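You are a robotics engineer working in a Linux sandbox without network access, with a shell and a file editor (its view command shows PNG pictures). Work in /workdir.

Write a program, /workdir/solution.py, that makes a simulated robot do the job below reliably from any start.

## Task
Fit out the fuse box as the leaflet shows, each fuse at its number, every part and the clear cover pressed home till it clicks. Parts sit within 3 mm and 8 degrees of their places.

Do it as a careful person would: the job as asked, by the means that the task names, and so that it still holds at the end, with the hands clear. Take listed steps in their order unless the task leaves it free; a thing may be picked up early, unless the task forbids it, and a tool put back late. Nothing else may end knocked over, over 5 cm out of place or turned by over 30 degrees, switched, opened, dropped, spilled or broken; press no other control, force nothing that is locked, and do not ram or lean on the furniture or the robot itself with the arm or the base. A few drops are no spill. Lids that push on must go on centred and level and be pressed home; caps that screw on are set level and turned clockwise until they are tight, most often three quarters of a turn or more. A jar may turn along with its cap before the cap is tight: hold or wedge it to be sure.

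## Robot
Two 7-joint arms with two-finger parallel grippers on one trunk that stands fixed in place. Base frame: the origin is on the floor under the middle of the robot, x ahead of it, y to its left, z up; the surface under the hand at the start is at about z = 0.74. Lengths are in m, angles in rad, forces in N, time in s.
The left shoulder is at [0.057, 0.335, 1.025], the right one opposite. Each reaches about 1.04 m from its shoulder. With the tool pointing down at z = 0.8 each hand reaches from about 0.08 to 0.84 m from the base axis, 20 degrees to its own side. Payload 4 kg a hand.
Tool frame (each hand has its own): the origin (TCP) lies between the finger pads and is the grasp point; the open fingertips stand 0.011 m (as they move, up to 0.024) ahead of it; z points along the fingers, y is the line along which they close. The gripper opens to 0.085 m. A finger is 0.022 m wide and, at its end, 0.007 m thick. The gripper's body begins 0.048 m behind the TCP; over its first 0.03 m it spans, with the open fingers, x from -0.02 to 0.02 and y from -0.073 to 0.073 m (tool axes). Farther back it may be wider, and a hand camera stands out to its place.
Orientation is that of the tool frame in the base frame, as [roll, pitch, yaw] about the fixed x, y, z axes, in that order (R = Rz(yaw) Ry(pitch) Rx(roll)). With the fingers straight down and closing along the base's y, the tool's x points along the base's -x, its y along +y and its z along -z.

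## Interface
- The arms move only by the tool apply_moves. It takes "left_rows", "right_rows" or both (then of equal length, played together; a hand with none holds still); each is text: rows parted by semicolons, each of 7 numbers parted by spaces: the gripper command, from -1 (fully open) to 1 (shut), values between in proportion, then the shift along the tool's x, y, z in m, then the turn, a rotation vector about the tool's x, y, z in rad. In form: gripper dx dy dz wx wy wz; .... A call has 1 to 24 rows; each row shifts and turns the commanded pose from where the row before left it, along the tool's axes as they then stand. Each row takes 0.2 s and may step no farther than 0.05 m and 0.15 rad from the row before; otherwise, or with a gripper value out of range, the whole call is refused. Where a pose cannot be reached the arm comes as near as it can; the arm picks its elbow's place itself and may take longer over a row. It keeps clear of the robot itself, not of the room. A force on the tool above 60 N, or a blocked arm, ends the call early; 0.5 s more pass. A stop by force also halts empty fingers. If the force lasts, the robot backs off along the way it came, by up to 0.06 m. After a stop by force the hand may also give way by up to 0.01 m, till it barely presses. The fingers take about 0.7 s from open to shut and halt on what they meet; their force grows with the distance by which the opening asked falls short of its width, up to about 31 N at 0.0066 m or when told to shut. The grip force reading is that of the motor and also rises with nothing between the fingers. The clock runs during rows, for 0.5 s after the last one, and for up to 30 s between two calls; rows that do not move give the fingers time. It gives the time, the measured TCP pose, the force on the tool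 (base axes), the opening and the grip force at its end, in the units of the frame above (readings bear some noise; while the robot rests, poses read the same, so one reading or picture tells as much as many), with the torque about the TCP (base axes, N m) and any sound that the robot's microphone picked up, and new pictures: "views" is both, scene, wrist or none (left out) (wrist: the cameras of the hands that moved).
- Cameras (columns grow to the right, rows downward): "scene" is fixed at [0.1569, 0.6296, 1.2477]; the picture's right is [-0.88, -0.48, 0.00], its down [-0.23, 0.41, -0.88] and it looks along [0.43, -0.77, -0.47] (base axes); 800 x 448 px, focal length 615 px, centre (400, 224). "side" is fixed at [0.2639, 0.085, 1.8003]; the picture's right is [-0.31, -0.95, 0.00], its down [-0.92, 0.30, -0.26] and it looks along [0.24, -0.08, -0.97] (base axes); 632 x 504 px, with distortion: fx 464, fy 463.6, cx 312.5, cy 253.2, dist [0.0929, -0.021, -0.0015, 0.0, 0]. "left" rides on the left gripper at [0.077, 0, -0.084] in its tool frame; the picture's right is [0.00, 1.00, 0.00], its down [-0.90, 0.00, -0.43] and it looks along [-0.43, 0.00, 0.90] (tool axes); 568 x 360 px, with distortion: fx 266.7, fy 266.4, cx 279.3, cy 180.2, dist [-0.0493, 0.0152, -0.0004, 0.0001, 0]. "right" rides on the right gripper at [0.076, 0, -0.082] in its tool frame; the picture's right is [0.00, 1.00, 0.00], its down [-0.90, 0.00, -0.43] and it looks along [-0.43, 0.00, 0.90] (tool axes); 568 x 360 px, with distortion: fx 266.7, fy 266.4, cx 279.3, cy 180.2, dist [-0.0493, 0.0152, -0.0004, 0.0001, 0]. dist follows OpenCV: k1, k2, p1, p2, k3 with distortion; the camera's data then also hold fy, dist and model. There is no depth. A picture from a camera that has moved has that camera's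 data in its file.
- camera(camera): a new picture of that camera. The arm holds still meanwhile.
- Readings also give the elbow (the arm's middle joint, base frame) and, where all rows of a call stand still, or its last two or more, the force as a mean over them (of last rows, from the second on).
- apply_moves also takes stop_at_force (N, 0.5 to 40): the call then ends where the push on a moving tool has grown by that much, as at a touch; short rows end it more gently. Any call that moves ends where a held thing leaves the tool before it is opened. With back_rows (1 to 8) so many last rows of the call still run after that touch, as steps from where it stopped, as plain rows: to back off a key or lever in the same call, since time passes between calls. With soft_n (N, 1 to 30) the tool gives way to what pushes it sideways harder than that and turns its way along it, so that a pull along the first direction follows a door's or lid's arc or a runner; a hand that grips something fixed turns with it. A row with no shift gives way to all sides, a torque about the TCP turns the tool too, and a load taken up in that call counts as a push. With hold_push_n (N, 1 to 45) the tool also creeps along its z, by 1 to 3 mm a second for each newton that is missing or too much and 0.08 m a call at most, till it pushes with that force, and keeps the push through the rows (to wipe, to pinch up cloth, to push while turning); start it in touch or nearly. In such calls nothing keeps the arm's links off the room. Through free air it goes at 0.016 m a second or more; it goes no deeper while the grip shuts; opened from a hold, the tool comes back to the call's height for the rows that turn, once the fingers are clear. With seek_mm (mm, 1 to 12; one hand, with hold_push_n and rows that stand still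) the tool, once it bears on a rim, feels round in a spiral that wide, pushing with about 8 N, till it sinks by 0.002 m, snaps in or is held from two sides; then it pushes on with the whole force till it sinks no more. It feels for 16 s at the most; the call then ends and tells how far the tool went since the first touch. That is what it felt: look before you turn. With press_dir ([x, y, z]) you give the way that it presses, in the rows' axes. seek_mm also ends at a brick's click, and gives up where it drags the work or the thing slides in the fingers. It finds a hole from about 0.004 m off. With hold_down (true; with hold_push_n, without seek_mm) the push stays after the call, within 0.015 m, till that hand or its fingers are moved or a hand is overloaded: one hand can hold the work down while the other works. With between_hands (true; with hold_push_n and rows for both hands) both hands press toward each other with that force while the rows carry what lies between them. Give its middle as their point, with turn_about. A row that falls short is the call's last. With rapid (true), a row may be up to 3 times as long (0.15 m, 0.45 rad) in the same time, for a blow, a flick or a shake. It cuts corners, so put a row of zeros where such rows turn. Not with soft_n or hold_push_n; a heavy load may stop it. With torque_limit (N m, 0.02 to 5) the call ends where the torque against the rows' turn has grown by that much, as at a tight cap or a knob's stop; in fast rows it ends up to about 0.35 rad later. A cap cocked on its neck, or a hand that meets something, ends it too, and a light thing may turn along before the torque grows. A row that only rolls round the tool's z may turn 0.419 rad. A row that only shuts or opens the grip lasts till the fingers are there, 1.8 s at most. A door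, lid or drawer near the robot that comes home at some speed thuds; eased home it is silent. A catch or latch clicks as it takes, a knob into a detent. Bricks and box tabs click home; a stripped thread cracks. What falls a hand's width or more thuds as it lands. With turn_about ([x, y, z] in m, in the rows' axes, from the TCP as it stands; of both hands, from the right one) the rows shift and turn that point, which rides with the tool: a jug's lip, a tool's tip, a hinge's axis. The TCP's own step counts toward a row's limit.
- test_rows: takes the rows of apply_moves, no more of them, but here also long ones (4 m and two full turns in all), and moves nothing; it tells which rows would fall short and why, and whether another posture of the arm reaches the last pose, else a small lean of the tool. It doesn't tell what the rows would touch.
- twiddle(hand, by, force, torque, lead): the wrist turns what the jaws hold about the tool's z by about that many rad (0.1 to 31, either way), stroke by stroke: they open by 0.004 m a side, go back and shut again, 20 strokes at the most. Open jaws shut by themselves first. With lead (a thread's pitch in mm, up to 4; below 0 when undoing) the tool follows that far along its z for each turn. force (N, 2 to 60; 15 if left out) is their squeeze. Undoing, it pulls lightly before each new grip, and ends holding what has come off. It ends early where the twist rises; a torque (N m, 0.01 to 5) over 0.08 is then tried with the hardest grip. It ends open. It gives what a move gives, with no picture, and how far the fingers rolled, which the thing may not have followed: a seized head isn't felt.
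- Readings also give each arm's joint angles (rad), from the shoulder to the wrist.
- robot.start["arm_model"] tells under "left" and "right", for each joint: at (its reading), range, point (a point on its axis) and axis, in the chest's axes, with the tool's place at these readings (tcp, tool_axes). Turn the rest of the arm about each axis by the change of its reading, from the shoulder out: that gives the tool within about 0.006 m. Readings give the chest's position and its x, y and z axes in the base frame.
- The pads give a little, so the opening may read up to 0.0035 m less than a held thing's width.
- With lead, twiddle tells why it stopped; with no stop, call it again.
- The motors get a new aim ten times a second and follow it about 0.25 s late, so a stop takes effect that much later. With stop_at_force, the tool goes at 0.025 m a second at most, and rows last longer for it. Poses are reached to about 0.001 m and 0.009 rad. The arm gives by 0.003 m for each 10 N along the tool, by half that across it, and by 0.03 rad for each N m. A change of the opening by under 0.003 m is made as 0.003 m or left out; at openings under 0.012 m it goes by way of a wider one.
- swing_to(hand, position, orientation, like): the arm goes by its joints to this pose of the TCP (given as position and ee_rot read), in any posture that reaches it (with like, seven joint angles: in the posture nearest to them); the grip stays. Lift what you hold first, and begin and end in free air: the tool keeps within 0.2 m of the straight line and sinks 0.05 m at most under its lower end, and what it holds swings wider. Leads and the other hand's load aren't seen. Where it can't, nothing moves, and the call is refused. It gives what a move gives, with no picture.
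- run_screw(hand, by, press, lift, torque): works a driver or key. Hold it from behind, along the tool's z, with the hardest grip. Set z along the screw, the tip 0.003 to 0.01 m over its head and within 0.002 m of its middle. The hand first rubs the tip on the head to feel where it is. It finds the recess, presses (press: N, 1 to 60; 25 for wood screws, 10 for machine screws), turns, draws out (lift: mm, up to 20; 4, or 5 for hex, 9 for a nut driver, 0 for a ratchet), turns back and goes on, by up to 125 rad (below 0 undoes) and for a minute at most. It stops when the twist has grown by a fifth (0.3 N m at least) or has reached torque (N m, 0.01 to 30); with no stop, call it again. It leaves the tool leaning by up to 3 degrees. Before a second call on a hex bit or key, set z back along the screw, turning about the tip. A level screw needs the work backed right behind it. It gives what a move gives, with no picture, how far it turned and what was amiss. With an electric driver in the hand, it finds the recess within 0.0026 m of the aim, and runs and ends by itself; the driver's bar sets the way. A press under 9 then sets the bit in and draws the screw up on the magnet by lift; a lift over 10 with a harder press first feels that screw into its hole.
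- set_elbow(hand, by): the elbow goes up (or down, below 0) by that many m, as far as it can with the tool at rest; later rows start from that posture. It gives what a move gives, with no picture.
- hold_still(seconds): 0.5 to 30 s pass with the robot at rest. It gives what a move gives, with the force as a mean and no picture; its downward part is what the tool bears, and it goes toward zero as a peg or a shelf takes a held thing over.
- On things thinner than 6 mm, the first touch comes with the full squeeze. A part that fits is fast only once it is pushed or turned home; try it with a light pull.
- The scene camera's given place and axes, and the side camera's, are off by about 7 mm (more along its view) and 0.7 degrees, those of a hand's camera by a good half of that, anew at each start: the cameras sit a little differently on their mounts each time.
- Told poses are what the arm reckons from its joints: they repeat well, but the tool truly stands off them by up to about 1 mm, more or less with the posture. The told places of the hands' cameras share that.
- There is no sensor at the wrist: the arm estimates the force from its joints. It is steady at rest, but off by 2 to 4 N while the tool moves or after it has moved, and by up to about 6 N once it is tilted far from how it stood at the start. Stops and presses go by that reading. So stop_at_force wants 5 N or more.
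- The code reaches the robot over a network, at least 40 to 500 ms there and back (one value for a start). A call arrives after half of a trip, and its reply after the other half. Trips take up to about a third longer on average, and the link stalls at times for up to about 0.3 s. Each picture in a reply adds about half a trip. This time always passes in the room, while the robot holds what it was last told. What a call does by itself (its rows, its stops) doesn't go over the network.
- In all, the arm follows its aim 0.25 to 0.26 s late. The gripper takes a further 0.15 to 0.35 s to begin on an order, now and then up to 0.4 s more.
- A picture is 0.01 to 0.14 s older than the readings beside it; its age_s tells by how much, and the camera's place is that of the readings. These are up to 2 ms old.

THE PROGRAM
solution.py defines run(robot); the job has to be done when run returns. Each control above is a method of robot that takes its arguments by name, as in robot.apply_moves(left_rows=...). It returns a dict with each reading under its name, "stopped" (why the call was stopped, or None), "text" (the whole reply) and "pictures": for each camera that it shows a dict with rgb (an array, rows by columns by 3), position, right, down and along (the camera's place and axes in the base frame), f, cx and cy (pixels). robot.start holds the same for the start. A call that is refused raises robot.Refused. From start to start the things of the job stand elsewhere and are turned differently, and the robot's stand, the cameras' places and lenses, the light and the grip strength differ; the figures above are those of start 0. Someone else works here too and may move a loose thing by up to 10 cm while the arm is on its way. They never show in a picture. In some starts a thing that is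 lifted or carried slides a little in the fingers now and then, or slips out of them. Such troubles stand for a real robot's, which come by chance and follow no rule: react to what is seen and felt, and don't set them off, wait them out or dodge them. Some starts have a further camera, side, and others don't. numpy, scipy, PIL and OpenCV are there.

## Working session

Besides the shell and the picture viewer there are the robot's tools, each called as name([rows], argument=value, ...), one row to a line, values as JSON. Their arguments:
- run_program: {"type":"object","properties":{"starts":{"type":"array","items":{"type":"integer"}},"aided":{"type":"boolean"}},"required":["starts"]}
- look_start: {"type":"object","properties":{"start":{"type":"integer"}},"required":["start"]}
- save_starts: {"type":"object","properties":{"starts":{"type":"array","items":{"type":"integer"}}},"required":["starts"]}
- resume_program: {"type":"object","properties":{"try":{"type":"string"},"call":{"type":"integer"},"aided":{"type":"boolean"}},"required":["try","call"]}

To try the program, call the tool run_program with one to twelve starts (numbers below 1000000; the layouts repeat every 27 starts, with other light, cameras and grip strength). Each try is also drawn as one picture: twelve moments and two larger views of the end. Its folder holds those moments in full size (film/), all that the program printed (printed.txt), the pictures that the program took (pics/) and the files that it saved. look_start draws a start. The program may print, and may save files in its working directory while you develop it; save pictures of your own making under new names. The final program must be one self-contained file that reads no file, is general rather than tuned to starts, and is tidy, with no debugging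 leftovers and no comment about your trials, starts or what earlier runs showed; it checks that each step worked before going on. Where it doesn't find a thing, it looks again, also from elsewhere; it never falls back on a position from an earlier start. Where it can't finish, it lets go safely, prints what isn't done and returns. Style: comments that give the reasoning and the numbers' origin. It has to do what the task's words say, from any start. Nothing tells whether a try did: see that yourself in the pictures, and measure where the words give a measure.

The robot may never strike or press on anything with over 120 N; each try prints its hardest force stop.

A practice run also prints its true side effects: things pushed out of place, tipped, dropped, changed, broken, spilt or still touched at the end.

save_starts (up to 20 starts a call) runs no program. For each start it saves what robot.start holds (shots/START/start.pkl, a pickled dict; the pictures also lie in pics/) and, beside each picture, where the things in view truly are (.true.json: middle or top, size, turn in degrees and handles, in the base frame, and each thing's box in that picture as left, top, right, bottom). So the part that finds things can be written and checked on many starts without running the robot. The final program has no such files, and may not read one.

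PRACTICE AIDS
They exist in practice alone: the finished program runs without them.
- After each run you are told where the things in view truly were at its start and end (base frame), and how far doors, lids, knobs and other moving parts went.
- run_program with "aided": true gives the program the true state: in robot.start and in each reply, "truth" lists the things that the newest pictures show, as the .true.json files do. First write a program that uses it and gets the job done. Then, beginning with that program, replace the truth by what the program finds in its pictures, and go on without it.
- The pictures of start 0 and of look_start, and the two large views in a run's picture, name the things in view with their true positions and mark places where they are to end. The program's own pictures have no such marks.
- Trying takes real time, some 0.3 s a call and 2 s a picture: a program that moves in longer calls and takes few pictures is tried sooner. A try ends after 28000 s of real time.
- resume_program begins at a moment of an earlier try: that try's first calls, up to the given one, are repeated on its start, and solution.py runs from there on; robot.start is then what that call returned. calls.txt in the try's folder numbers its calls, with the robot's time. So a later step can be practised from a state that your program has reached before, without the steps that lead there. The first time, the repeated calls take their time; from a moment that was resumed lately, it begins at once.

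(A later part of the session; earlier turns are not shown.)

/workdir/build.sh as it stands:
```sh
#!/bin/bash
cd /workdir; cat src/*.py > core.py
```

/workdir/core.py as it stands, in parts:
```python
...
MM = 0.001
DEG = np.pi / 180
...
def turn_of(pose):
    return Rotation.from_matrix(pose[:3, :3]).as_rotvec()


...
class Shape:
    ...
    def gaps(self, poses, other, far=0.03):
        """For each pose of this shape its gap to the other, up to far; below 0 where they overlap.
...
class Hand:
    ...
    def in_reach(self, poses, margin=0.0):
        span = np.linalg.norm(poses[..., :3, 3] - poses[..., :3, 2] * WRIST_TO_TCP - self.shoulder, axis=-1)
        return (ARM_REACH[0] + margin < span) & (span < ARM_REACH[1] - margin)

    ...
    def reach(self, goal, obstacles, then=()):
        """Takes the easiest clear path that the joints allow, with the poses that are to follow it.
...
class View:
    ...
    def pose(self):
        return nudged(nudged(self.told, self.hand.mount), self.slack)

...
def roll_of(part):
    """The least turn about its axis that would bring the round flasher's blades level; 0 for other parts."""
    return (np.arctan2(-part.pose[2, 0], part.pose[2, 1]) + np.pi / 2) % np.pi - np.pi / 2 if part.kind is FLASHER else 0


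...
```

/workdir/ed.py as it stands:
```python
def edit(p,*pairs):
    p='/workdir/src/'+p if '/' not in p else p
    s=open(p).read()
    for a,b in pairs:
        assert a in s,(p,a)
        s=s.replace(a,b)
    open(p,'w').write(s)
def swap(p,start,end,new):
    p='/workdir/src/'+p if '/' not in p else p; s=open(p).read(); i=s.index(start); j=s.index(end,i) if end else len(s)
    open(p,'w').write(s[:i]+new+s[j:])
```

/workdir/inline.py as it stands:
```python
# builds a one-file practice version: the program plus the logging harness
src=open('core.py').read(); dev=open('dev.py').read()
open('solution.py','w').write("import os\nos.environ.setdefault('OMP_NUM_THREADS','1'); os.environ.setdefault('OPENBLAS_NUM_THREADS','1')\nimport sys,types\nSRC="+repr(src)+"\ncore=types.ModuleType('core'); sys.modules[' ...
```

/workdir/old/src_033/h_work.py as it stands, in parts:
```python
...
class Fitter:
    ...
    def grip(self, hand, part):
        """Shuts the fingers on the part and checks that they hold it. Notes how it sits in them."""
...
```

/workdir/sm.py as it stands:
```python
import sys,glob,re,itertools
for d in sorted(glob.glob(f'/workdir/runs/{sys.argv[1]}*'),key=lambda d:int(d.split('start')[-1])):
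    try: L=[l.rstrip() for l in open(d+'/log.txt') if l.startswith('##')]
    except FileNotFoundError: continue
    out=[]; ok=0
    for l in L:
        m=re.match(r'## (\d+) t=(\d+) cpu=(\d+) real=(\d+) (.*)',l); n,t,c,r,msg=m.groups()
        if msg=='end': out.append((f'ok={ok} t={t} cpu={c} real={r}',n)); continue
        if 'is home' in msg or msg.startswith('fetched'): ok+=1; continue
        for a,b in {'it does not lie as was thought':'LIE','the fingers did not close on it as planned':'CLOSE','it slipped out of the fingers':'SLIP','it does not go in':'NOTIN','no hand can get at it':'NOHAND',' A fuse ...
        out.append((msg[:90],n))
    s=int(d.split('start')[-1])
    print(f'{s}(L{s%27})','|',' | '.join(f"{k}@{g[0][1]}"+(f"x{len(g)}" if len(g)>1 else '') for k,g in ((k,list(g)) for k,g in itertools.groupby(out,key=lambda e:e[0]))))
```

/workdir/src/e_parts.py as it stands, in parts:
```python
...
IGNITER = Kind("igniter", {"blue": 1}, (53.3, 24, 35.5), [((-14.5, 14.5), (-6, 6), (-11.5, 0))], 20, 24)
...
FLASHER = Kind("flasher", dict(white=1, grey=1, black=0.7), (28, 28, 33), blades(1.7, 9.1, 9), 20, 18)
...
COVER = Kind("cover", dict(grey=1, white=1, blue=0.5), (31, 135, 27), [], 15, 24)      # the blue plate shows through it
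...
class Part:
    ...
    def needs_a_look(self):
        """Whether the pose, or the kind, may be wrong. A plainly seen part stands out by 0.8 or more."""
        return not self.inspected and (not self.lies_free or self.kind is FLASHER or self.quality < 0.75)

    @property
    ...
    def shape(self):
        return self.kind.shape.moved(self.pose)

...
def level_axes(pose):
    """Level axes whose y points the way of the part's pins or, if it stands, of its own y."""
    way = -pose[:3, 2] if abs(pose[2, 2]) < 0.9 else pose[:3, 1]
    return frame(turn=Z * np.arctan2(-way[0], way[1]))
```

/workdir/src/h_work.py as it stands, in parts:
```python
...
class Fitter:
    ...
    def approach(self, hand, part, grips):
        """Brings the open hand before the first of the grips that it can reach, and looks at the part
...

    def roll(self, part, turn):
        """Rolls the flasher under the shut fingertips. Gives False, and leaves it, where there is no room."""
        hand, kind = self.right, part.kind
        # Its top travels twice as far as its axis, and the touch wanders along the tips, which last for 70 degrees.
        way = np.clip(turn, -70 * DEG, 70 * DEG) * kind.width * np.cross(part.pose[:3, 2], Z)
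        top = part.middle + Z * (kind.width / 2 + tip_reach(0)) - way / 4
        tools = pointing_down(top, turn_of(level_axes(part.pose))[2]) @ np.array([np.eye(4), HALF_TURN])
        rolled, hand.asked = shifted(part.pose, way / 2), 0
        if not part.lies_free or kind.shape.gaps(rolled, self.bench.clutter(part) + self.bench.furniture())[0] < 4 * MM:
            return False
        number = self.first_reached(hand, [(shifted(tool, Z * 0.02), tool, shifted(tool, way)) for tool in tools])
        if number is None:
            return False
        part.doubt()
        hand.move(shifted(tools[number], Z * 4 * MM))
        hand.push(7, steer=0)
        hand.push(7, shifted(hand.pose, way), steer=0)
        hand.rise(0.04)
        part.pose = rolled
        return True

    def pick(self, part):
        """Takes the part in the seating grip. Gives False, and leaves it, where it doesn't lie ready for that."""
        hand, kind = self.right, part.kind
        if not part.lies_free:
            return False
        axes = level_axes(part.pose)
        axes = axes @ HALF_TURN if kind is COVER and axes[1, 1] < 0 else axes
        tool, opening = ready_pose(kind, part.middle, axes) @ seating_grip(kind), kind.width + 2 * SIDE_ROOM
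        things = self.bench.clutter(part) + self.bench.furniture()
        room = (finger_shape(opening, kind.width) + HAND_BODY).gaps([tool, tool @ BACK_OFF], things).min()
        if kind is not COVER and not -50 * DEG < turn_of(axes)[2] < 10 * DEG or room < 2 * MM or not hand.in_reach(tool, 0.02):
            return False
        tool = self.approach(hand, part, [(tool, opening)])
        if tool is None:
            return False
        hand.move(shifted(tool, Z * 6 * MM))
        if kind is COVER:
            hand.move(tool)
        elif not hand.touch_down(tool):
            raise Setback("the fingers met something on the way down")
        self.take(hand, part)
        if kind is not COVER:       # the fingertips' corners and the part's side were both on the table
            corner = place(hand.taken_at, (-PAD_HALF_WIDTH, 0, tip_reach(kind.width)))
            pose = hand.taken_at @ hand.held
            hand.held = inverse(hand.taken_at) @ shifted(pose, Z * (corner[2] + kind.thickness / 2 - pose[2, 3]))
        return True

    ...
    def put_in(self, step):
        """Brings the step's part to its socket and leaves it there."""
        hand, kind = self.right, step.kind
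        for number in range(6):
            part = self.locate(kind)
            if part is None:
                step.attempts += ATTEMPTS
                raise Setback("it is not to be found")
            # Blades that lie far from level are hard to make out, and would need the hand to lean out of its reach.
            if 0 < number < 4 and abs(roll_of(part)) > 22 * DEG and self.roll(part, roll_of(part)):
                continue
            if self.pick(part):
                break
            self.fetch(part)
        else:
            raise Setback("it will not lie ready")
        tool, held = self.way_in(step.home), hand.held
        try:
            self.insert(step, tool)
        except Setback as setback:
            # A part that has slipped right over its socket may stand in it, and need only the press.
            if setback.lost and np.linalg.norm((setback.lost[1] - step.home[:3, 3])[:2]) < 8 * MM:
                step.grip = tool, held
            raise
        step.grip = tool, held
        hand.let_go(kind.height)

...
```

```bash
cd /workdir && cat > tmp/e1.py <<'EOF'
from ed import edit
edit('src/h_work.py',
('''    def roll(self, part, turn):
        """Rolls the flasher under the shut fingertips. Gives False, and leaves it, where there is no room."""
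        hand, kind = self.right, part.kind
        # Its top travels twice as far as its axis, and the touch wanders along the tips, which last for 70 degrees.
        way = np.clip(turn, -70 * DEG, 70 * DEG) * kind.width * np.cross(part.pose[:3, 2], Z)
''','''    def roll(self, part):
        """Rolls the flasher under the shut fingertips till its blades are level. Gives False where there is no room."""
        hand, kind = self.right, part.kind
        # Its top travels twice as far as its axis, and it runs on by a tenth. The tips' width lasts for 70 degrees.
        way = np.clip(0.9 * roll_of(part), -70 * DEG, 70 * DEG) * kind.width * np.cross(part.pose[:3, 2], Z)
'''),
('if not part.lies_free or kind.shape.gaps(rolled,','if kind.shape.gaps(rolled,'),
('''    def pick(self, part):
        """Takes the part in the seating grip. Gives False, and leaves it, where it doesn't lie ready for that."""
        hand, kind = self.right, part.kind
        if not part.lies_free:
            return False
        axes = level_axes(part.pose)
''','''    def ready_grip(self, part):
        """The tool's pose and opening for the seating grip, or None where the part doesn't lie ready for that."""
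        kind, axes = part.kind, level_axes(part.pose)
'''),
('''        if kind is not COVER and not -50 * DEG < turn_of(axes)[2] < 10 * DEG or room < 2 * MM or not hand.in_reach(tool, 0.02):
            return False
        tool = self.approach(hand, part, [(tool, opening)])
''','''        headed = kind is COVER or -50 * DEG < turn_of(axes)[2] < 10 * DEG
        return (tool, opening) if part.lies_free and headed and room > 2 * MM and self.right.in_reach(tool, 0.02) else None

    def pick(self, part, grip):
        """Takes the part in the seating grip. Gives False, and leaves it, where the arm cannot get there."""
        hand, kind = self.right, part.kind
        tool = self.approach(hand, part, [grip])
'''),
('''            # Blades that lie far from level are hard to make out, and would need the hand to lean out of its reach.
            if 0 < number < 4 and abs(roll_of(part)) > 22 * DEG and self.roll(part, roll_of(part)):
                continue
            if self.pick(part):
                break
''','''            grip = self.ready_grip(part)
            # Blades that lie far from level are hard to make out, and would need the hand to lean out of its reach.
            if grip and number < 4 and abs(roll_of(part)) > 22 * DEG and self.roll(part):
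                continue
            if grip and self.pick(part, grip):
                break
'''),
('''        except Setback as setback:
            print(f"{name}: {setback}")
            self.setbacks += 1
            self.last_seen.update([setback.lost] if setback.lost else [])
''','''        except (Setback, ValueError) as setback:       # the latter where a fit had nothing to go by
            print(f"{name}: {setback}")
            self.setbacks += 1
            if getattr(setback, "lost", None):
                self.last_seen.update([setback.lost])
'''))
edit('src/e_parts.py',
('''        """Whether the pose, or the kind, may be wrong. A plainly seen part stands out by 0.8 or more."""
        return not self.inspected and (not self.lies_free or self.kind is FLASHER or self.quality < 0.75)
''','''        """Whether the pose, or the kind, may be wrong. A plainly seen part stands out by 0.8 or more, but
        the flasher's blades and the igniter's plug are hard to make out from afar."""
        return not self.inspected and (not self.lies_free or self.kind in (FLASHER, IGNITER) or self.quality < 0.75)
'''))
EOF
PYTHONPATH=. python tmp/e1.py && ./build.sh && python -c "import core" && python inline.py && python sm.py 039 | cut -c1-400
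```

```text
118(L10) | white relay: it will not lie ready@254 | white relay: SLIP@303 | black relay: LIE@396 | igniter: LIE@544 | red 10: CLOSE@775 | red 10: LIE@935 | red 10: SLIP@980 | blue 15: SLIP@1104 | ALL@1212 | ok=16 t=1747 cpu=164 real=2866@1214
119(L11) | igniter: LIE@370 | blue 15: CLOSE@535x3 | blue 15: the left row 1 (left hand): the held thing left the tool; the commanded pose is n@611 | blue 15: NOHAND@978 | cover: NOTIN@1081x2 | ALL@1145 | ok=16 t=2002 cpu=150 real=3358@1147
120(L12) | black relay: LIE@101 | ALL@942 | ok=16 t=1745 cpu=122 real=2787@944
122(L14) | igniter: LIE@349 | blue 15: CLOSE@497 | ALL@932 | ok=16 t=1627 cpu=118 real=2547@934
123(L15) | igniter: LIE@366 | green 30: CLOSE@479x4 | ALL@985 | ok=16 t=1710 cpu=133 real=2831@987
128(L20) | black relay: CLOSE@112 | flasher: the arm cannot reach the socket@366 | igniter: LIE@439 | yellow 20: SLIP@743 | ALL@978 | ok=16 t=1484 cpu=152 real=2543@980
129(L21) | red 10: CLOSE@571 | ALL@929 | ok=16 t=1331 cpu=116 real=2192@931
130(L22) | white relay: SLIP@219 | black relay: LIE@271 | flasher: SLIP@376 | flasher: the right arm refused: it found no way there; nothing moved@437 | flasher: NOTIN@487 | flasher: the arm cannot reach the socket@522 | flasher: SLIP@524 | flasher: it did not click home@620 | igniter: LIE@691 | igniter: SLIP@713 | red 10: SLIP@935 | red 10: it has shifted in the fingers@969 | red 10: SLIP@994 | y
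131(L23) | white relay: CLOSE@194 | white relay: SLIP@232 | igniter: LIE@396 | red 10: SLIP@611 | yellow 20: SLIP@766x3 | ALL@1120 | ok=16 t=1858 cpu=163 real=3118@1122
132(L24) | igniter: SLIP@357 | igniter: the right row 1 (right hand): the held thing left the tool; the commanded pose is@358 | igniter: LIE@386 | green 30: SLIP@508 | orange 5: SLIP@687 | blue 15: SLIP@895 | ALL@972 | ok=16 t=1393 cpu=118 real=2328@974
133(L25) | igniter: LIE@414 | diode: LIE@456 | ALL@994 | ok=16 t=1525 cpu=133 real=2468@996
134(L26) | igniter: LIE@396 | blue 15: CLOSE@866 | ALL@985 | ok=16 t=1478 cpu=151 real=2487@987
```

run_program(starts=[164,165,166,167,168,169,170,171,175,178,189,190])

```text
start 164: the program ran to its end; ended at 1400 s after 905 calls; force stops 0; side effects: none; picture: runs/041_start164/film.png
truly, at the start (base frame, m): green thirty amp fuse middle [0.678, 0.3, 0.757], turned -90.0 degrees; blue fifteen amp fuse middle [0.63, 0.266, 0.743], turned 148.0 degrees; red ten amp fuse middle [0.74, 0.142, 0.743], turned 103.0 degrees; orange five amp fuse middle [0.366, 0.303, 0.743], turned 1.0 degrees; yellow twenty amp fuse middle [0.386, 0.17, 0.743], turned -116.0 degrees; red ten amp fuse middle [0.734, 0.197, 0.743], turned 35.0 degrees; purple three amp fuse middle [0.678, 0.26, 0.757], turned -90.0 degrees; blue fifteen amp fuse middle [0.699, 0.376, 0.745], turned 7.0 degrees; black relay middle [0.741, 0.025, 0.747], turned -113.0 degrees; white relay middle [0.808, -0.253, 0.747], turned -35.0 degrees; white relay middle [0.494, -0.401, 0.747], turned 156.0 degrees; black relay middle [0.482, -0.2, 0.747], turned 160.0 degrees; round flasher middle [0.718, -0.534, 0.754], turned -58.0 degrees; brown diode middle [0.761, -0.201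, 0.745], turned -95.0 degrees; blue igniter middle [0.457, -0.133, 0.752], turned 78.0 degrees; clear fuse cover middle [0.761, 0.302, 0.753], turned -87.0 degrees
truly, at the end (base frame, m): green thirty amp fuse middle [0.597, 0.088, 0.775], turned -90.0 degrees; blue fifteen amp fuse middle [0.597, 0.072, 0.775], turned -90.0 degrees; red ten amp fuse middle [0.597, 0.056, 0.775], turned -90.0 degrees; orange five amp fuse middle [0.598, 0.04, 0.775], turned -90.0 degrees; yellow twenty amp fuse middle [0.597, 0.024, 0.775], turned -90.0 degrees; red ten amp fuse middle [0.597, 0.008, 0.775], turned -90.0 degrees; purple three amp fuse middle [0.597, -0.008, 0.775], turned 90.0 degrees; blue fifteen amp fuse middle [0.597, -0.024, 0.775], turned -90.0 degrees; black relay middle [0.665, -0.02, 0.781], turned -90.0 degrees; white relay middle [0.665, 0.016, 0.781], turned -90.0 degrees; white relay middle [0.665, 0.052, 0.781], turned -90.0 degrees; black relay middle [0.665, 0.088, 0.781], turned -90.0 degrees; round flasher middle [0.665, -0.062, 0.786], turned -90.0 degrees; brown diode middle [0.597, -0.066, 0.778], turned -90.0 degrees; blue igniter middle [0.633, -0.114, 0.79], turned -90.0 degrees; clear fuse cover middle [0.597, 0.032, 0.778], turned -90.0 degrees

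start 165: the program ran to its end; ended at 1413 s after 909 calls; force stops 0; side effects: none; picture: runs/041_start165/film.png
truly, at the start (base frame, m): green thirty amp fuse middle [0.676, 0.176, 0.743], turned 150.0 degrees; blue fifteen amp fuse middle [0.351, -0.015, 0.743], turned 74.0 degrees; red ten amp fuse middle [0.713, 0.013, 0.743], turned -174.0 degrees; orange five amp fuse middle [0.451, 0.184, 0.743], turned 83.0 degrees; yellow twenty amp fuse middle [0.427, -0.064, 0.743], turned 28.0 degrees; red ten amp fuse middle [0.452, 0.081, 0.743], turned 178.0 degrees; purple three amp fuse middle [0.458, 0.005, 0.743], turned 50.0 degrees; blue fifteen amp fuse middle [0.464, 0.14, 0.743], turned -88.0 degrees; black relay middle [0.504, -0.357, 0.747], turned -46.0 degrees; white relay middle [0.696, -0.159, 0.747], turned -106.0 degrees; white relay middle [0.622, -0.355, 0.747], turned 46.0 degrees; black relay middle [0.706, -0.296, 0.747], turned 178.0 degrees; round flasher middle [0.588, -0.495, 0.754], turned 167.0 degrees; brown diode middle [0.415, -0.429, 0.745], turned -77.0 degrees; blue igniter middle [0.618, -0.667, 0.752], turned -148.0 degrees; clear fuse cover middle [0.736, 0.089, 0.753], turned 21.0 degrees
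truly, at the end (base frame, m): green thirty amp fuse middle [0.547, -0.062, 0.775], turned -90.0 degrees; blue fifteen amp fuse middle [0.546, -0.078, 0.775], turned -90.0 degrees; red ten amp fuse middle [0.547, -0.094, 0.775], turned -90.0 degrees; orange five amp fuse middle [0.547, -0.11, 0.775], turned -90.0 degrees; yellow twenty amp fuse middle [0.547, -0.126, 0.775], turned -90.0 degrees; red ten amp fuse middle [0.546, -0.142, 0.775], turned -90.0 degrees; purple three amp fuse middle [0.547, -0.158, 0.775], turned -90.0 degrees; blue fifteen amp fuse middle [0.547, -0.174, 0.775], turned -90.0 degrees; black relay middle [0.615, -0.062, 0.781], turned -90.0 degrees; white relay middle [0.615, -0.134, 0.781], turned -90.0 degrees; white relay middle [0.615, -0.098, 0.781], turned -90.0 degrees; black relay middle [0.615, -0.17, 0.781], turned -90.0 degrees; round flasher middle [0.615, -0.212, 0.786], turned 89.0 degrees; brown diode middle [0.546, -0.216, 0.778], turned -90.0 degrees; blue igniter middle [0.583, -0.264, 0.79], turned -90.0 degrees; clear fuse cover middle [0.547, -0.118, 0.778], turned -90.0 degrees

start 166: the program ran to its end; ended at 1739 s after 917 calls; force stops 0; side effects: none; picture: runs/041_start166/film.png
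truly, at the start (base frame, m): green thirty amp fuse middle [0.59, 0.302, 0.743], turned 35.0 degrees; blue fifteen amp fuse middle [0.407, 0.237, 0.743], turned 26.0 degrees; red ten amp fuse middle [0.472, 0.105, 0.743], turned 107.0 degrees; orange five amp fuse middle [0.472, 0.284, 0.743], turned -117.0 degrees; yellow twenty amp fuse middle [0.474, 0.207, 0.743], turned 18.0 degrees; red ten amp fuse middle [0.528, 0.3, 0.757], turned -90.0 degrees; purple three amp fuse middle [0.595, 0.196, 0.743], turned -88.0 degrees; blue fifteen amp fuse middle [0.697, 0.327, 0.743], turned 94.0 degrees; black relay middle [0.735, -0.143, 0.747], turned -173.0 degrees; white relay middle [0.743, -0.004, 0.747], turned -55.0 degrees; white relay middle [0.663, -0.437, 0.748], turned 0.0 degrees; black relay middle [0.699, -0.09, 0.747], turned 168.0 degrees; round flasher middle [0.774, -0.289, 0.754], turned 11.0 degrees; brown diode middle [0.343, -0.377, 0.745], turned -16.0 degrees; blue igniter middle [0.43, -0.154, 0.752], turned -8.0 degrees; clear fuse cover middle [0.737, 0.182, 0.753], turned -95.0 degrees
truly, at the end (base frame, m): green thirty amp fuse middle [0.548, 0.088, 0.775], turned -90.0 degrees; blue fifteen amp fuse middle [0.548, 0.072, 0.775], turned -90.0 degrees; red ten amp fuse middle [0.548, 0.056, 0.775], turned -90.0 degrees; orange five amp fuse middle [0.547, 0.04, 0.775], turned -90.0 degrees; yellow twenty amp fuse middle [0.548, 0.024, 0.775], turned -90.0 degrees; red ten amp fuse middle [0.547, 0.008, 0.775], turned -90.0 degrees; purple three amp fuse middle [0.547, -0.008, 0.775], turned -90.0 degrees; blue fifteen amp fuse middle [0.547, -0.024, 0.775], turned -90.0 degrees; black relay middle [0.615, 0.088, 0.781], turned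 -90.0 degrees; white relay middle [0.615, 0.016, 0.781], turned -90.0 degrees; white relay middle [0.615, 0.052, 0.781], turned -90.0 degrees; black relay middle [0.615, -0.02, 0.781], turned -90.0 degrees; round flasher middle [0.615, -0.062, 0.786], turned -92.0 degrees; brown diode middle [0.547, -0.066, 0.778], turned -90.0 degrees; blue igniter middle [0.583, -0.114, 0.79], turned -90.0 degrees; clear fuse cover middle [0.547, 0.032, 0.778], turned -90.0 degrees

start 167: the program ran to its end; ended at 1411 s after 934 calls; force stops 0; side effects: none; picture: runs/041_start167/film.png
truly, at the start (base frame, m): green thirty amp fuse middle [0.788, 0.214, 0.743], turned 172.0 degrees; blue fifteen amp fuse middle [0.578, 0.26, 0.757], turned -90.0 degrees; red ten amp fuse middle [0.516, 0.131, 0.743], turned -135.0 degrees; orange five amp fuse middle [0.613, 0.379, 0.743], turned 50.0 degrees; yellow twenty amp fuse middle [0.5, 0.069, 0.743], turned 18.0 degrees; red ten amp fuse middle [0.516, 0.307, 0.743], turned 161.0 degrees; purple three amp fuse middle [0.638, 0.272, 0.743], turned 11.0 degrees; blue fifteen amp fuse middle [0.732, 0.251, 0.743], turned 147.0 degrees; black relay middle [0.468, -0.178, 0.747], turned 104.0 degrees; white relay middle [0.63, -0.233, 0.747], turned -105.0 degrees; white relay middle [0.509, -0.314, 0.747], turned -93.0 degrees; black relay middle [0.523, -0.111, 0.747], turned -46.0 degrees; round flasher middle [0.511, -0.027, 0.754], turned -14.0 degrees; brown diode middle [0.51, -0.252, 0.745], turned -35.0 degrees; blue igniter middle [0.809, -0.366, 0.752], turned -41.0 degrees; clear fuse cover middle [0.751, 0.102, 0.753], turned -94.0 degrees
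truly, at the end (base frame, m): green thirty amp fuse middle [0.597, 0.088, 0.775], turned -90.0 degrees; blue fifteen amp fuse middle [0.597, -0.024, 0.775], turned 90.0 degrees; red ten amp fuse middle [0.597, 0.056, 0.775], turned -90.0 degrees; orange five amp fuse middle [0.597, 0.04, 0.775], turned -90.0 degrees; yellow twenty amp fuse middle [0.597, 0.024, 0.775], turned -90.0 degrees; red ten amp fuse middle [0.597, 0.008, 0.775], turned -90.0 degrees; purple three amp fuse middle [0.598, -0.008, 0.775], turned -90.0 degrees; blue fifteen amp fuse middle [0.597, 0.072, 0.775], turned -90.0 degrees; black relay middle [0.665, 0.088, 0.781], turned -90.0 degrees; white relay middle [0.665, 0.016, 0.782], turned -90.0 degrees; white relay middle [0.665, 0.052, 0.781], turned -90.0 degrees; black relay middle [0.665, -0.02, 0.781], turned -90.0 degrees; round flasher middle [0.665, -0.062, 0.786], turned -89.0 degrees; brown diode middle [0.597, -0.066, 0.778], turned -90.0 degrees; blue igniter middle [0.633, -0.114, 0.79], turned -90.0 degrees; clear fuse cover middle [0.597, 0.032, 0.778], turned -90.0 degrees

start 168: the program ran to its end; ended at 2367 s after 1297 calls; force stops 0; side effects: none; picture: runs/041_start168/film.png
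truly, at the start (base frame, m): green thirty amp fuse middle [0.482, 0.267, 0.743], turned 92.0 degrees; blue fifteen amp fuse middle [0.441, 0.127, 0.743], turned 177.0 degrees; red ten amp fuse middle [0.7, 0.107, 0.743], turned -41.0 degrees; orange five amp fuse middle [0.395, 0.278, 0.743], turned 150.0 degrees; yellow twenty amp fuse middle [0.48, 0.118, 0.743], turned -1.0 degrees; red ten amp fuse middle [0.539, 0.298, 0.759], turned -23.0 degrees; purple three amp fuse middle [0.576, 0.235, 0.743], turned -144.0 degrees; blue fifteen amp fuse middle [0.488, 0.336, 0.743], turned -46.0 degrees; black relay middle [0.747, -0.152, 0.747], turned 15.0 degrees; white relay middle [0.503, -0.549, 0.747], turned 153.0 degrees; white relay middle [0.675, -0.2, 0.747], turned -103.0 degrees; black relay middle [0.454, -0.279, 0.747], turned 4.0 degrees; round flasher middle [0.793, -0.311, 0.754], turned -58.0 degrees; brown diode middle [0.722, -0.035, 0.745], turned -147.0 degrees; blue igniter middle [0.381, -0.348, 0.752], turned 42.0 degrees; clear fuse cover middle [0.761, 0.235, 0.753], turned 157.0 degrees
truly, at the end (base frame, m): green thirty amp fuse middle [0.547, 0.038, 0.775], turned -90.0 degrees; blue fifteen amp fuse middle [0.547, 0.022, 0.775], turned -90.0 degrees; red ten amp fuse middle [0.547, 0.006, 0.775], turned -90.0 degrees; orange five amp fuse middle [0.547, -0.01, 0.775], turned -90.0 degrees; yellow twenty amp fuse middle [0.547, -0.026, 0.775], turned -90.0 degrees; red ten amp fuse middle [0.538, 0.296, 0.758], turned -23.0 degrees; blue fifteen amp fuse middle [0.547, -0.074, 0.775], turned -90.0 degrees; black relay middle [0.615, -0.07, 0.781], turned -90.0 degrees; white relay middle [0.615, 0.002, 0.781], turned -90.0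 degrees; white relay middle [0.615, -0.034, 0.781], turned -90.0 degrees; black relay middle [0.615, 0.038, 0.781], turned -90.0 degrees; round flasher middle [0.615, -0.112, 0.786], turned -89.0 degrees; brown diode middle [0.547, -0.116, 0.778], turned -90.0 degrees; blue igniter middle [0.583, -0.164, 0.79], turned -90.0 degrees; clear fuse cover middle [0.761, 0.235, 0.753], turned 157.0 degrees

start 169: the program ran to its end; ended at 1331 s after 887 calls; force stops 0; side effects: none; picture: runs/041_start169/film.png
truly, at the start (base frame, m): green thirty amp fuse middle [0.583, 0.326, 0.743], turned -86.0 degrees; blue fifteen amp fuse middle [0.314, 0.279, 0.743], turned -109.0 degrees; red ten amp fuse middle [0.473, 0.159, 0.743], turned -137.0 degrees; orange five amp fuse middle [0.377, 0.452, 0.743], turned 24.0 degrees; yellow twenty amp fuse middle [0.414, 0.285, 0.743], turned -48.0 degrees; red ten amp fuse middle [0.43, 0.244, 0.743], turned 175.0 degrees; purple three amp fuse middle [0.628, 0.31, 0.757], turned -90.0 degrees; blue fifteen amp fuse middle [0.591, 0.384, 0.743], turned -154.0 degrees; black relay middle [0.703, -0.34, 0.747], turned 180.0 degrees; white relay middle [0.471, -0.358, 0.747], turned -157.0 degrees; white relay middle [0.661, -0.434, 0.747], turned -101.0 degrees; black relay middle [0.417, -0.048, 0.747], turned 171.0 degrees; round flasher middle [0.791, -0.188, 0.754], turned -135.0 degrees; brown diode middle [0.483, -0.009, 0.745], turned 73.0 degrees; blue igniter middle [0.57, -0.337, 0.756], turned -26.0 degrees; clear fuse cover middle [0.702, 0.346, 0.753], turned 73.0 degrees
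truly, at the end (base frame, m): green thirty amp fuse middle [0.547, 0.138, 0.775], turned -90.0 degrees; blue fifteen amp fuse middle [0.548, 0.122, 0.775], turned -90.0 degrees; red ten amp fuse middle [0.547, 0.106, 0.775], turned -90.0 degrees; orange five amp fuse middle [0.547, 0.09, 0.775], turned -90.0 degrees; yellow twenty amp fuse middle [0.547, 0.074, 0.775], turned -90.0 degrees; red ten amp fuse middle [0.547, 0.058, 0.775], turned -90.0 degrees; purple three amp fuse middle [0.547, 0.042, 0.775], turned 90.0 degrees; blue fifteen amp fuse middle [0.547, 0.026, 0.775], turned -90.0 degrees; black relay middle [0.615, 0.138, 0.781], turned -90.0 degrees; white relay middle [0.615, 0.102, 0.781], turned -90.0 degrees; white relay middle [0.615, 0.066, 0.781], turned -90.0 degrees; black relay middle [0.615, 0.03, 0.781], turned -90.0 degrees; round flasher middle [0.615, -0.012, 0.786], turned -86.0 degrees; brown diode middle [0.547, -0.016, 0.778], turned -90.0 degrees; blue igniter middle [0.583, -0.064, 0.79], turned -90.0 degrees; clear fuse cover middle [0.547, 0.082, 0.778], turned -90.0 degrees

start 170: the program ran to its end; ended at 1911 s after 1123 calls; force stops 0; side effects: none; picture: runs/041_start170/film.png
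truly, at the start (base frame, m): green thirty amp fuse middle [0.658, 0.173, 0.743], turned 0.0 degrees; blue fifteen amp fuse middle [0.66, 0.046, 0.743], turned 75.0 degrees; red ten amp fuse middle [0.726, -0.048, 0.743], turned -48.0 degrees; orange five amp fuse middle [0.588, 0.257, 0.743], turned 86.0 degrees; yellow twenty amp fuse middle [0.483, 0.062, 0.743], turned 57.0 degrees; red ten amp fuse middle [0.356, 0.054, 0.743], turned 47.0 degrees; purple three amp fuse middle [0.696, -0.004, 0.743], turned -141.0 degrees; blue fifteen amp fuse middle [0.655, 0.258, 0.743], turned 35.0 degrees; black relay middle [0.694, -0.407, 0.747], turned -60.0 degrees; white relay middle [0.721, -0.238, 0.747], turned 169.0 degrees; white relay middle [0.587, -0.613, 0.747], turned -99.0 degrees; black relay middle [0.563, -0.47, 0.747], turned 118.0 degrees; round flasher middle [0.396, -0.237, 0.754], turned 166.0 degrees; brown diode middle [0.735, -0.314, 0.745], turned -116.0 degrees; blue igniter middle [0.53, -0.342, 0.752], turned 46.0 degrees; clear fuse cover middle [0.74, 0.13, 0.753], turned -72.0 degrees
truly, at the end (base frame, m): green thirty amp fuse middle [0.547, -0.062, 0.775], turned -90.0 degrees; blue fifteen amp fuse middle [0.547, -0.078, 0.775], turned -90.0 degrees; red ten amp fuse middle [0.547, -0.094, 0.775], turned -90.0 degrees; orange five amp fuse middle [0.547, -0.11, 0.775], turned -90.0 degrees; yellow twenty amp fuse middle [0.547, -0.126, 0.775], turned -90.0 degrees; red ten amp fuse middle [0.547, -0.142, 0.775], turned -90.0 degrees; purple three amp fuse middle [0.548, -0.158, 0.775], turned -90.0 degrees; blue fifteen amp fuse middle [0.548, -0.174, 0.775], turned 90.0 degrees; black relay middle [0.615, -0.17, 0.781],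 turned -90.0 degrees; white relay middle [0.615, -0.134, 0.781], turned -90.0 degrees; white relay middle [0.615, -0.098, 0.781], turned -90.0 degrees; black relay middle [0.615, -0.062, 0.781], turned -90.0 degrees; round flasher middle [0.615, -0.212, 0.786], turned -90.0 degrees; brown diode middle [0.547, -0.216, 0.778], turned -90.0 degrees; blue igniter middle [0.583, -0.264, 0.79], turned -90.0 degrees; clear fuse cover middle [0.547, -0.118, 0.778], turned -90.0 degrees

start 171: the program ran to its end; ended at 1393 s after 941 calls; force stops 0; side effects: none; picture: runs/041_start171/film.png
truly, at the start (base frame, m): green thirty amp fuse middle [0.628, 0.3, 0.757], turned -90.0 degrees; blue fifteen amp fuse middle [0.415, 0.158, 0.743], turned -143.0 degrees; red ten amp fuse middle [0.7, 0.095, 0.743], turned -154.0 degrees; orange five amp fuse middle [0.381, 0.346, 0.743], turned 87.0 degrees; yellow twenty amp fuse middle [0.406, 0.221, 0.743], turned 6.0 degrees; red ten amp fuse middle [0.386, 0.284, 0.743], turned 87.0 degrees; purple three amp fuse middle [0.706, 0.198, 0.743], turned -179.0 degrees; blue fifteen amp fuse middle [0.589, 0.297, 0.743], turned -118.0 degrees; black relay middle [0.67, -0.156, 0.752], turned -5.0 degrees; white relay middle [0.444, -0.173, 0.747], turned 179.0 degrees; white relay middle [0.725, -0.287, 0.747], turned 38.0 degrees; black relay middle [0.423, 0.027, 0.747], turned -41.0 degrees; round flasher middle [0.755, -0.416, 0.754], turned 48.0 degrees; brown diode middle [0.421, -0.126, 0.745], turned 24.0 degrees; blue igniter middle [0.338, -0.28, 0.752], turned 46.0 degrees; clear fuse cover middle [0.757, 0.268, 0.753], turned 166.0 degrees
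truly, at the end (base frame, m): green thirty amp fuse middle [0.547, 0.088, 0.775], turned 90.0 degrees; blue fifteen amp fuse middle [0.547, 0.072, 0.775], turned -90.0 degrees; red ten amp fuse middle [0.547, 0.056, 0.775], turned -90.0 degrees; orange five amp fuse middle [0.547, 0.04, 0.775], turned -90.0 degrees; yellow twenty amp fuse middle [0.547, 0.024, 0.775], turned -90.0 degrees; red ten amp fuse middle [0.547, 0.008, 0.775], turned -90.0 degrees; purple three amp fuse middle [0.547, -0.008, 0.775], turned -90.0 degrees; blue fifteen amp fuse middle [0.547, -0.024, 0.775], turned -90.0 degrees; black relay middle [0.615, 0.088, 0.781], turned -90.0 degrees; white relay middle [0.615, 0.052, 0.782], turned -90.0 degrees; white relay middle [0.615, 0.016, 0.781], turned -90.0 degrees; black relay middle [0.615, -0.02, 0.781], turned -90.0 degrees; round flasher middle [0.615, -0.062, 0.786], turned 92.0 degrees; brown diode middle [0.547, -0.066, 0.778], turned -90.0 degrees; blue igniter middle [0.583, -0.114, 0.79], turned -90.0 degrees; clear fuse cover middle [0.547, 0.032, 0.778], turned 90.0 degrees

start 175: the program ran to its end; ended at 1683 s after 1153 calls; force stops 0; side effects: none; picture: runs/041_start175/film.png
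truly, at the start (base frame, m): green thirty amp fuse middle [0.491, 0.216, 0.743], turned 173.0 degrees; blue fifteen amp fuse middle [0.361, 0.15, 0.743], turned -86.0 degrees; red ten amp fuse middle [0.628, 0.22, 0.757], turned -90.0 degrees; orange five amp fuse middle [0.527, 0.434, 0.743], turned -60.0 degrees; yellow twenty amp fuse middle [0.677, 0.212, 0.743], turned -159.0 degrees; red ten amp fuse middle [0.414, 0.332, 0.743], turned -148.0 degrees; purple three amp fuse middle [0.662, 0.294, 0.743], turned 8.0 degrees; blue fifteen amp fuse middle [0.66, 0.451, 0.743], turned 109.0 degrees; black relay middle [0.514, -0.511, 0.747], turned -47.0 degrees; white relay middle [0.677, 0.022, 0.747], turned 58.0 degrees; white relay middle [0.34, -0.311, 0.747], turned 90.0 degrees; black relay middle [0.644, -0.521, 0.747], turned -4.0 degrees; round flasher middle [0.709, -0.073, 0.754], turned -90.0 degrees; brown diode middle [0.574, -0.175, 0.745], turned -150.0 degrees; blue igniter middle [0.443, -0.141, 0.752], turned -27.0 degrees; clear fuse cover middle [0.816, 0.28, 0.753], turned 177.0 degrees
truly, at the end (base frame, m): green thirty amp fuse middle [0.547, 0.088, 0.775], turned -90.0 degrees; blue fifteen amp fuse middle [0.547, 0.072, 0.775], turned -90.0 degrees; red ten amp fuse middle [0.547, 0.056, 0.775], turned 90.0 degrees; orange five amp fuse middle [0.547, 0.04, 0.775], turned -90.0 degrees; yellow twenty amp fuse middle [0.547, 0.024, 0.775], turned -90.0 degrees; red ten amp fuse middle [0.547, 0.008, 0.775], turned 90.0 degrees; purple three amp fuse middle [0.547, -0.008, 0.775], turned -90.0 degrees; blue fifteen amp fuse middle [0.547, -0.024, 0.775], turned -90.0 degrees; black relay middle [0.615, 0.088, 0.781], turned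 -90.0 degrees; white relay middle [0.615, 0.016, 0.781], turned -90.0 degrees; white relay middle [0.615, 0.052, 0.781], turned -90.0 degrees; black relay middle [0.615, -0.02, 0.781], turned 90.0 degrees; round flasher middle [0.615, -0.062, 0.786], turned -90.0 degrees; brown diode middle [0.547, -0.066, 0.778], turned -90.0 degrees; blue igniter middle [0.583, -0.114, 0.79], turned -90.0 degrees; clear fuse cover middle [0.547, 0.032, 0.778], turned 90.0 degrees

start 178: the program ran to its end; ended at 1546 s after 953 calls; force stops 0; side effects: none; picture: runs/041_start178/film.png
truly, at the start (base frame, m): green thirty amp fuse middle [0.631, 0.217, 0.743], turned -156.0 degrees; blue fifteen amp fuse middle [0.489, 0.066, 0.743], turned -58.0 degrees; red ten amp fuse middle [0.519, -0.023, 0.743], turned 8.0 degrees; orange five amp fuse middle [0.404, 0.239, 0.743], turned 137.0 degrees; yellow twenty amp fuse middle [0.578, 0.12, 0.757], turned -90.0 degrees; red ten amp fuse middle [0.39, 0.195, 0.743], turned 22.0 degrees; purple three amp fuse middle [0.648, 0.18, 0.743], turned 61.0 degrees; blue fifteen amp fuse middle [0.741, 0.321, 0.743], turned 119.0 degrees; black relay middle [0.437, -0.298, 0.747], turned 14.0 degrees; white relay middle [0.521, -0.135, 0.747], turned -56.0 degrees; white relay middle [0.515, -0.526, 0.747], turned 13.0 degrees; black relay middle [0.72, -0.334, 0.747], turned 24.0 degrees; round flasher middle [0.731, -0.505, 0.754], turned 97.0 degrees; brown diode middle [0.596, -0.604, 0.745], turned -91.0 degrees; blue igniter middle [0.469, -0.238, 0.752], turned 76.0 degrees; clear fuse cover middle [0.731, 0.163, 0.753], turned -94.0 degrees
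truly, at the end (base frame, m): green thirty amp fuse middle [0.597, -0.012, 0.775], turned -90.0 degrees; blue fifteen amp fuse middle [0.597, -0.028, 0.775], turned -90.0 degrees; red ten amp fuse middle [0.597, -0.044, 0.775], turned 90.0 degrees; orange five amp fuse middle [0.597, -0.06, 0.775], turned -90.0 degrees; yellow twenty amp fuse middle [0.597, -0.076, 0.775], turned 90.0 degrees; red ten amp fuse middle [0.597, -0.092, 0.775], turned -90.0 degrees; purple three amp fuse middle [0.597, -0.108, 0.775], turned -90.0 degrees; blue fifteen amp fuse middle [0.597, -0.124, 0.775], turned -90.0 degrees; black relay middle [0.665, -0.012, 0.781], turned -90.0 degrees; white relay middle [0.665, -0.084, 0.782], turned -90.0 degrees; white relay middle [0.665, -0.048, 0.781], turned -90.0 degrees; black relay middle [0.665, -0.12, 0.781], turned -90.0 degrees; round flasher middle [0.665, -0.162, 0.786], turned -90.0 degrees; brown diode middle [0.597, -0.166, 0.778], turned -90.0 degrees; blue igniter middle [0.633, -0.214, 0.79], turned -90.0 degrees; clear fuse cover middle [0.597, -0.068, 0.778], turned -90.0 degrees

start 189: the program ran to its end; ended at 1452 s after 900 calls; force stops 0; side effects: none; picture: runs/041_start189/film.png
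truly, at the start (base frame, m): green thirty amp fuse middle [0.756, 0.234, 0.743], turned 56.0 degrees; blue fifteen amp fuse middle [0.583, 0.177, 0.743], turned 93.0 degrees; red ten amp fuse middle [0.741, 0.06, 0.743], turned 106.0 degrees; orange five amp fuse middle [0.42, 0.156, 0.743], turned -147.0 degrees; yellow twenty amp fuse middle [0.471, 0.11, 0.743], turned 118.0 degrees; red ten amp fuse middle [0.677, 0.249, 0.743], turned -59.0 degrees; purple three amp fuse middle [0.72, 0.149, 0.743], turned -118.0 degrees; blue fifteen amp fuse middle [0.7, 0.206, 0.743], turned 154.0 degrees; black relay middle [0.464, -0.447, 0.747], turned 179.0 degrees; white relay middle [0.721, -0.059, 0.747], turned -70.0 degrees; white relay middle [0.604, -0.62, 0.747], turned 140.0 degrees; black relay middle [0.808, -0.41, 0.747], turned 4.0 degrees; round flasher middle [0.424, -0.183, 0.754], turned -113.0 degrees; brown diode middle [0.658, -0.603, 0.745], turned -16.0 degrees; blue igniter middle [0.699, -0.345, 0.752], turned 26.0 degrees; clear fuse cover middle [0.824, 0.155, 0.753], turned 166.0 degrees
truly, at the end (base frame, m): green thirty amp fuse middle [0.548, -0.012, 0.775], turned -90.0 degrees; blue fifteen amp fuse middle [0.547, -0.028, 0.775], turned -90.0 degrees; red ten amp fuse middle [0.547, -0.044, 0.775], turned -90.0 degrees; orange five amp fuse middle [0.547, -0.06, 0.775], turned -90.0 degrees; yellow twenty amp fuse middle [0.547, -0.076, 0.775], turned -90.0 degrees; red ten amp fuse middle [0.547, -0.092, 0.775], turned -90.0 degrees; purple three amp fuse middle [0.547, -0.108, 0.775], turned -90.0 degrees; blue fifteen amp fuse middle [0.547, -0.124, 0.775], turned -90.0 degrees; black relay middle [0.615, -0.012, 0.781],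 turned -90.0 degrees; white relay middle [0.615, -0.084, 0.781], turned -90.0 degrees; white relay middle [0.615, -0.048, 0.781], turned -90.0 degrees; black relay middle [0.615, -0.12, 0.781], turned -90.0 degrees; round flasher middle [0.615, -0.162, 0.786], turned -91.0 degrees; brown diode middle [0.547, -0.166, 0.778], turned -90.0 degrees; blue igniter middle [0.583, -0.214, 0.79], turned -90.0 degrees; clear fuse cover middle [0.547, -0.068, 0.778], turned 90.0 degrees

start 190: the program ran to its end; ended at 1349 s after 922 calls; force stops 0; side effects: none; picture: runs/041_start190/film.png
truly, at the start (base frame, m): green thirty amp fuse middle [0.694, 0.281, 0.743], turned 175.0 degrees; blue fifteen amp fuse middle [0.47, 0.099, 0.743], turned -76.0 degrees; red ten amp fuse middle [0.585, 0.132, 0.743], turned -179.0 degrees; orange five amp fuse middle [0.423, 0.266, 0.743], turned -60.0 degrees; yellow twenty amp fuse middle [0.428, 0.053, 0.743], turned -16.0 degrees; red ten amp fuse middle [0.476, 0.189, 0.743], turned 38.0 degrees; purple three amp fuse middle [0.628, 0.21, 0.757], turned -90.0 degrees; blue fifteen amp fuse middle [0.582, 0.294, 0.743], turned -8.0 degrees; black relay middle [0.447, -0.495, 0.747], turned 81.0 degrees; white relay middle [0.601, -0.526, 0.747], turned 10.0 degrees; white relay middle [0.792, -0.404, 0.747], turned -55.0 degrees; black relay middle [0.844, -0.351, 0.747], turned -62.0 degrees; round flasher middle [0.747, -0.173, 0.754], turned -132.0 degrees; brown diode middle [0.464, -0.161, 0.745], turned -118.0 degrees; blue igniter middle [0.727, -0.092, 0.752], turned 78.0 degrees; clear fuse cover middle [0.706, 0.153, 0.753], turned -48.0 degrees
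truly, at the end (base frame, m): green thirty amp fuse middle [0.547, 0.038, 0.775], turned -90.0 degrees; blue fifteen amp fuse middle [0.547, 0.022, 0.775], turned -90.0 degrees; red ten amp fuse middle [0.547, 0.006, 0.775], turned -90.0 degrees; orange five amp fuse middle [0.547, -0.01, 0.775], turned -90.0 degrees; yellow twenty amp fuse middle [0.547, -0.026, 0.775], turned -90.0 degrees; red ten amp fuse middle [0.547, -0.042, 0.775], turned -90.0 degrees; purple three amp fuse middle [0.547, -0.058, 0.775], turned 90.0 degrees; blue fifteen amp fuse middle [0.547, -0.074, 0.775], turned -90.0 degrees; black relay middle [0.615, 0.038, 0.781], turned -90.0 degrees; white relay middle [0.615, 0.002, 0.781], turned -90.0 degrees; white relay middle [0.615, -0.034, 0.781], turned -90.0 degrees; black relay middle [0.615, -0.07, 0.781], turned -90.0 degrees; round flasher middle [0.615, -0.112, 0.786], turned -90.0 degrees; brown diode middle [0.547, -0.116, 0.778], turned -90.0 degrees; blue igniter middle [0.583, -0.164, 0.79], turned -90.0 degrees; clear fuse cover middle [0.547, -0.018, 0.778], turned -90.0 degrees
```

```bash
cd /workdir; cp -r src old/src_041; python sm.py 041 | cut -c1-900
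```

```text
164(L2) | ALL@903 | ok=16 t=1400 cpu=115 real=2095@905
165(L3) | ALL@907 | ok=16 t=1413 cpu=147 real=2074@909
166(L4) | ALL@915 | ok=16 t=1739 cpu=124 real=2342@917
167(L5) | white relay: CLOSE@155 | blue 15: CLOSE@831 | ALL@932 | ok=16 t=1411 cpu=134 real=2072@934
168(L6) | red 10: SLIP@742x20 | Not fitted: red 10, cover.@1292 | ok=14 t=2367 cpu=187 real=3142@1297
169(L7) | ALL@885 | ok=16 t=1331 cpu=112 real=1946@887
170(L8) | white relay: SLIP@205 | igniter: SLIP@442x2 | diode: SLIP@542 | green 30: SLIP@612x2 | blue 15: SLIP@676 | orange 5: SLIP@812 | blue 15: SLIP@1015 | ALL@1121 | ok=16 t=1911 cpu=147 real=2681@1123
171(L9) | flasher: CLOSE@307 | ALL@939 | ok=16 t=1393 cpu=137 real=2078@941
175(L13) | black relay: SLIP@273 | black relay: it did not click home@278 | green 30: CLOSE@587 | yellow 20: SLIP@847 | red 10: SLIP@926 | purple 3: SLIP@1011 | ALL@1151 | ok=16 t=1683 cpu=159 real=2479@1153
178(L16) | igniter: NOTIN@408 | red 10: SLIP@607 | ALL@951 | ok=16 t=1546 cpu=127 real=2253@953
189(L0) | blue 15: CLOSE@508 | ALL@898 | ok=16 t=1451 cpu=124 real=2156@900
190(L1) | white relay: LIE@136 | blue 15: LIE@518 | cover: NOHAND@869 | ALL@920 | ok=16 t=1349 cpu=126 real=2018@922
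```

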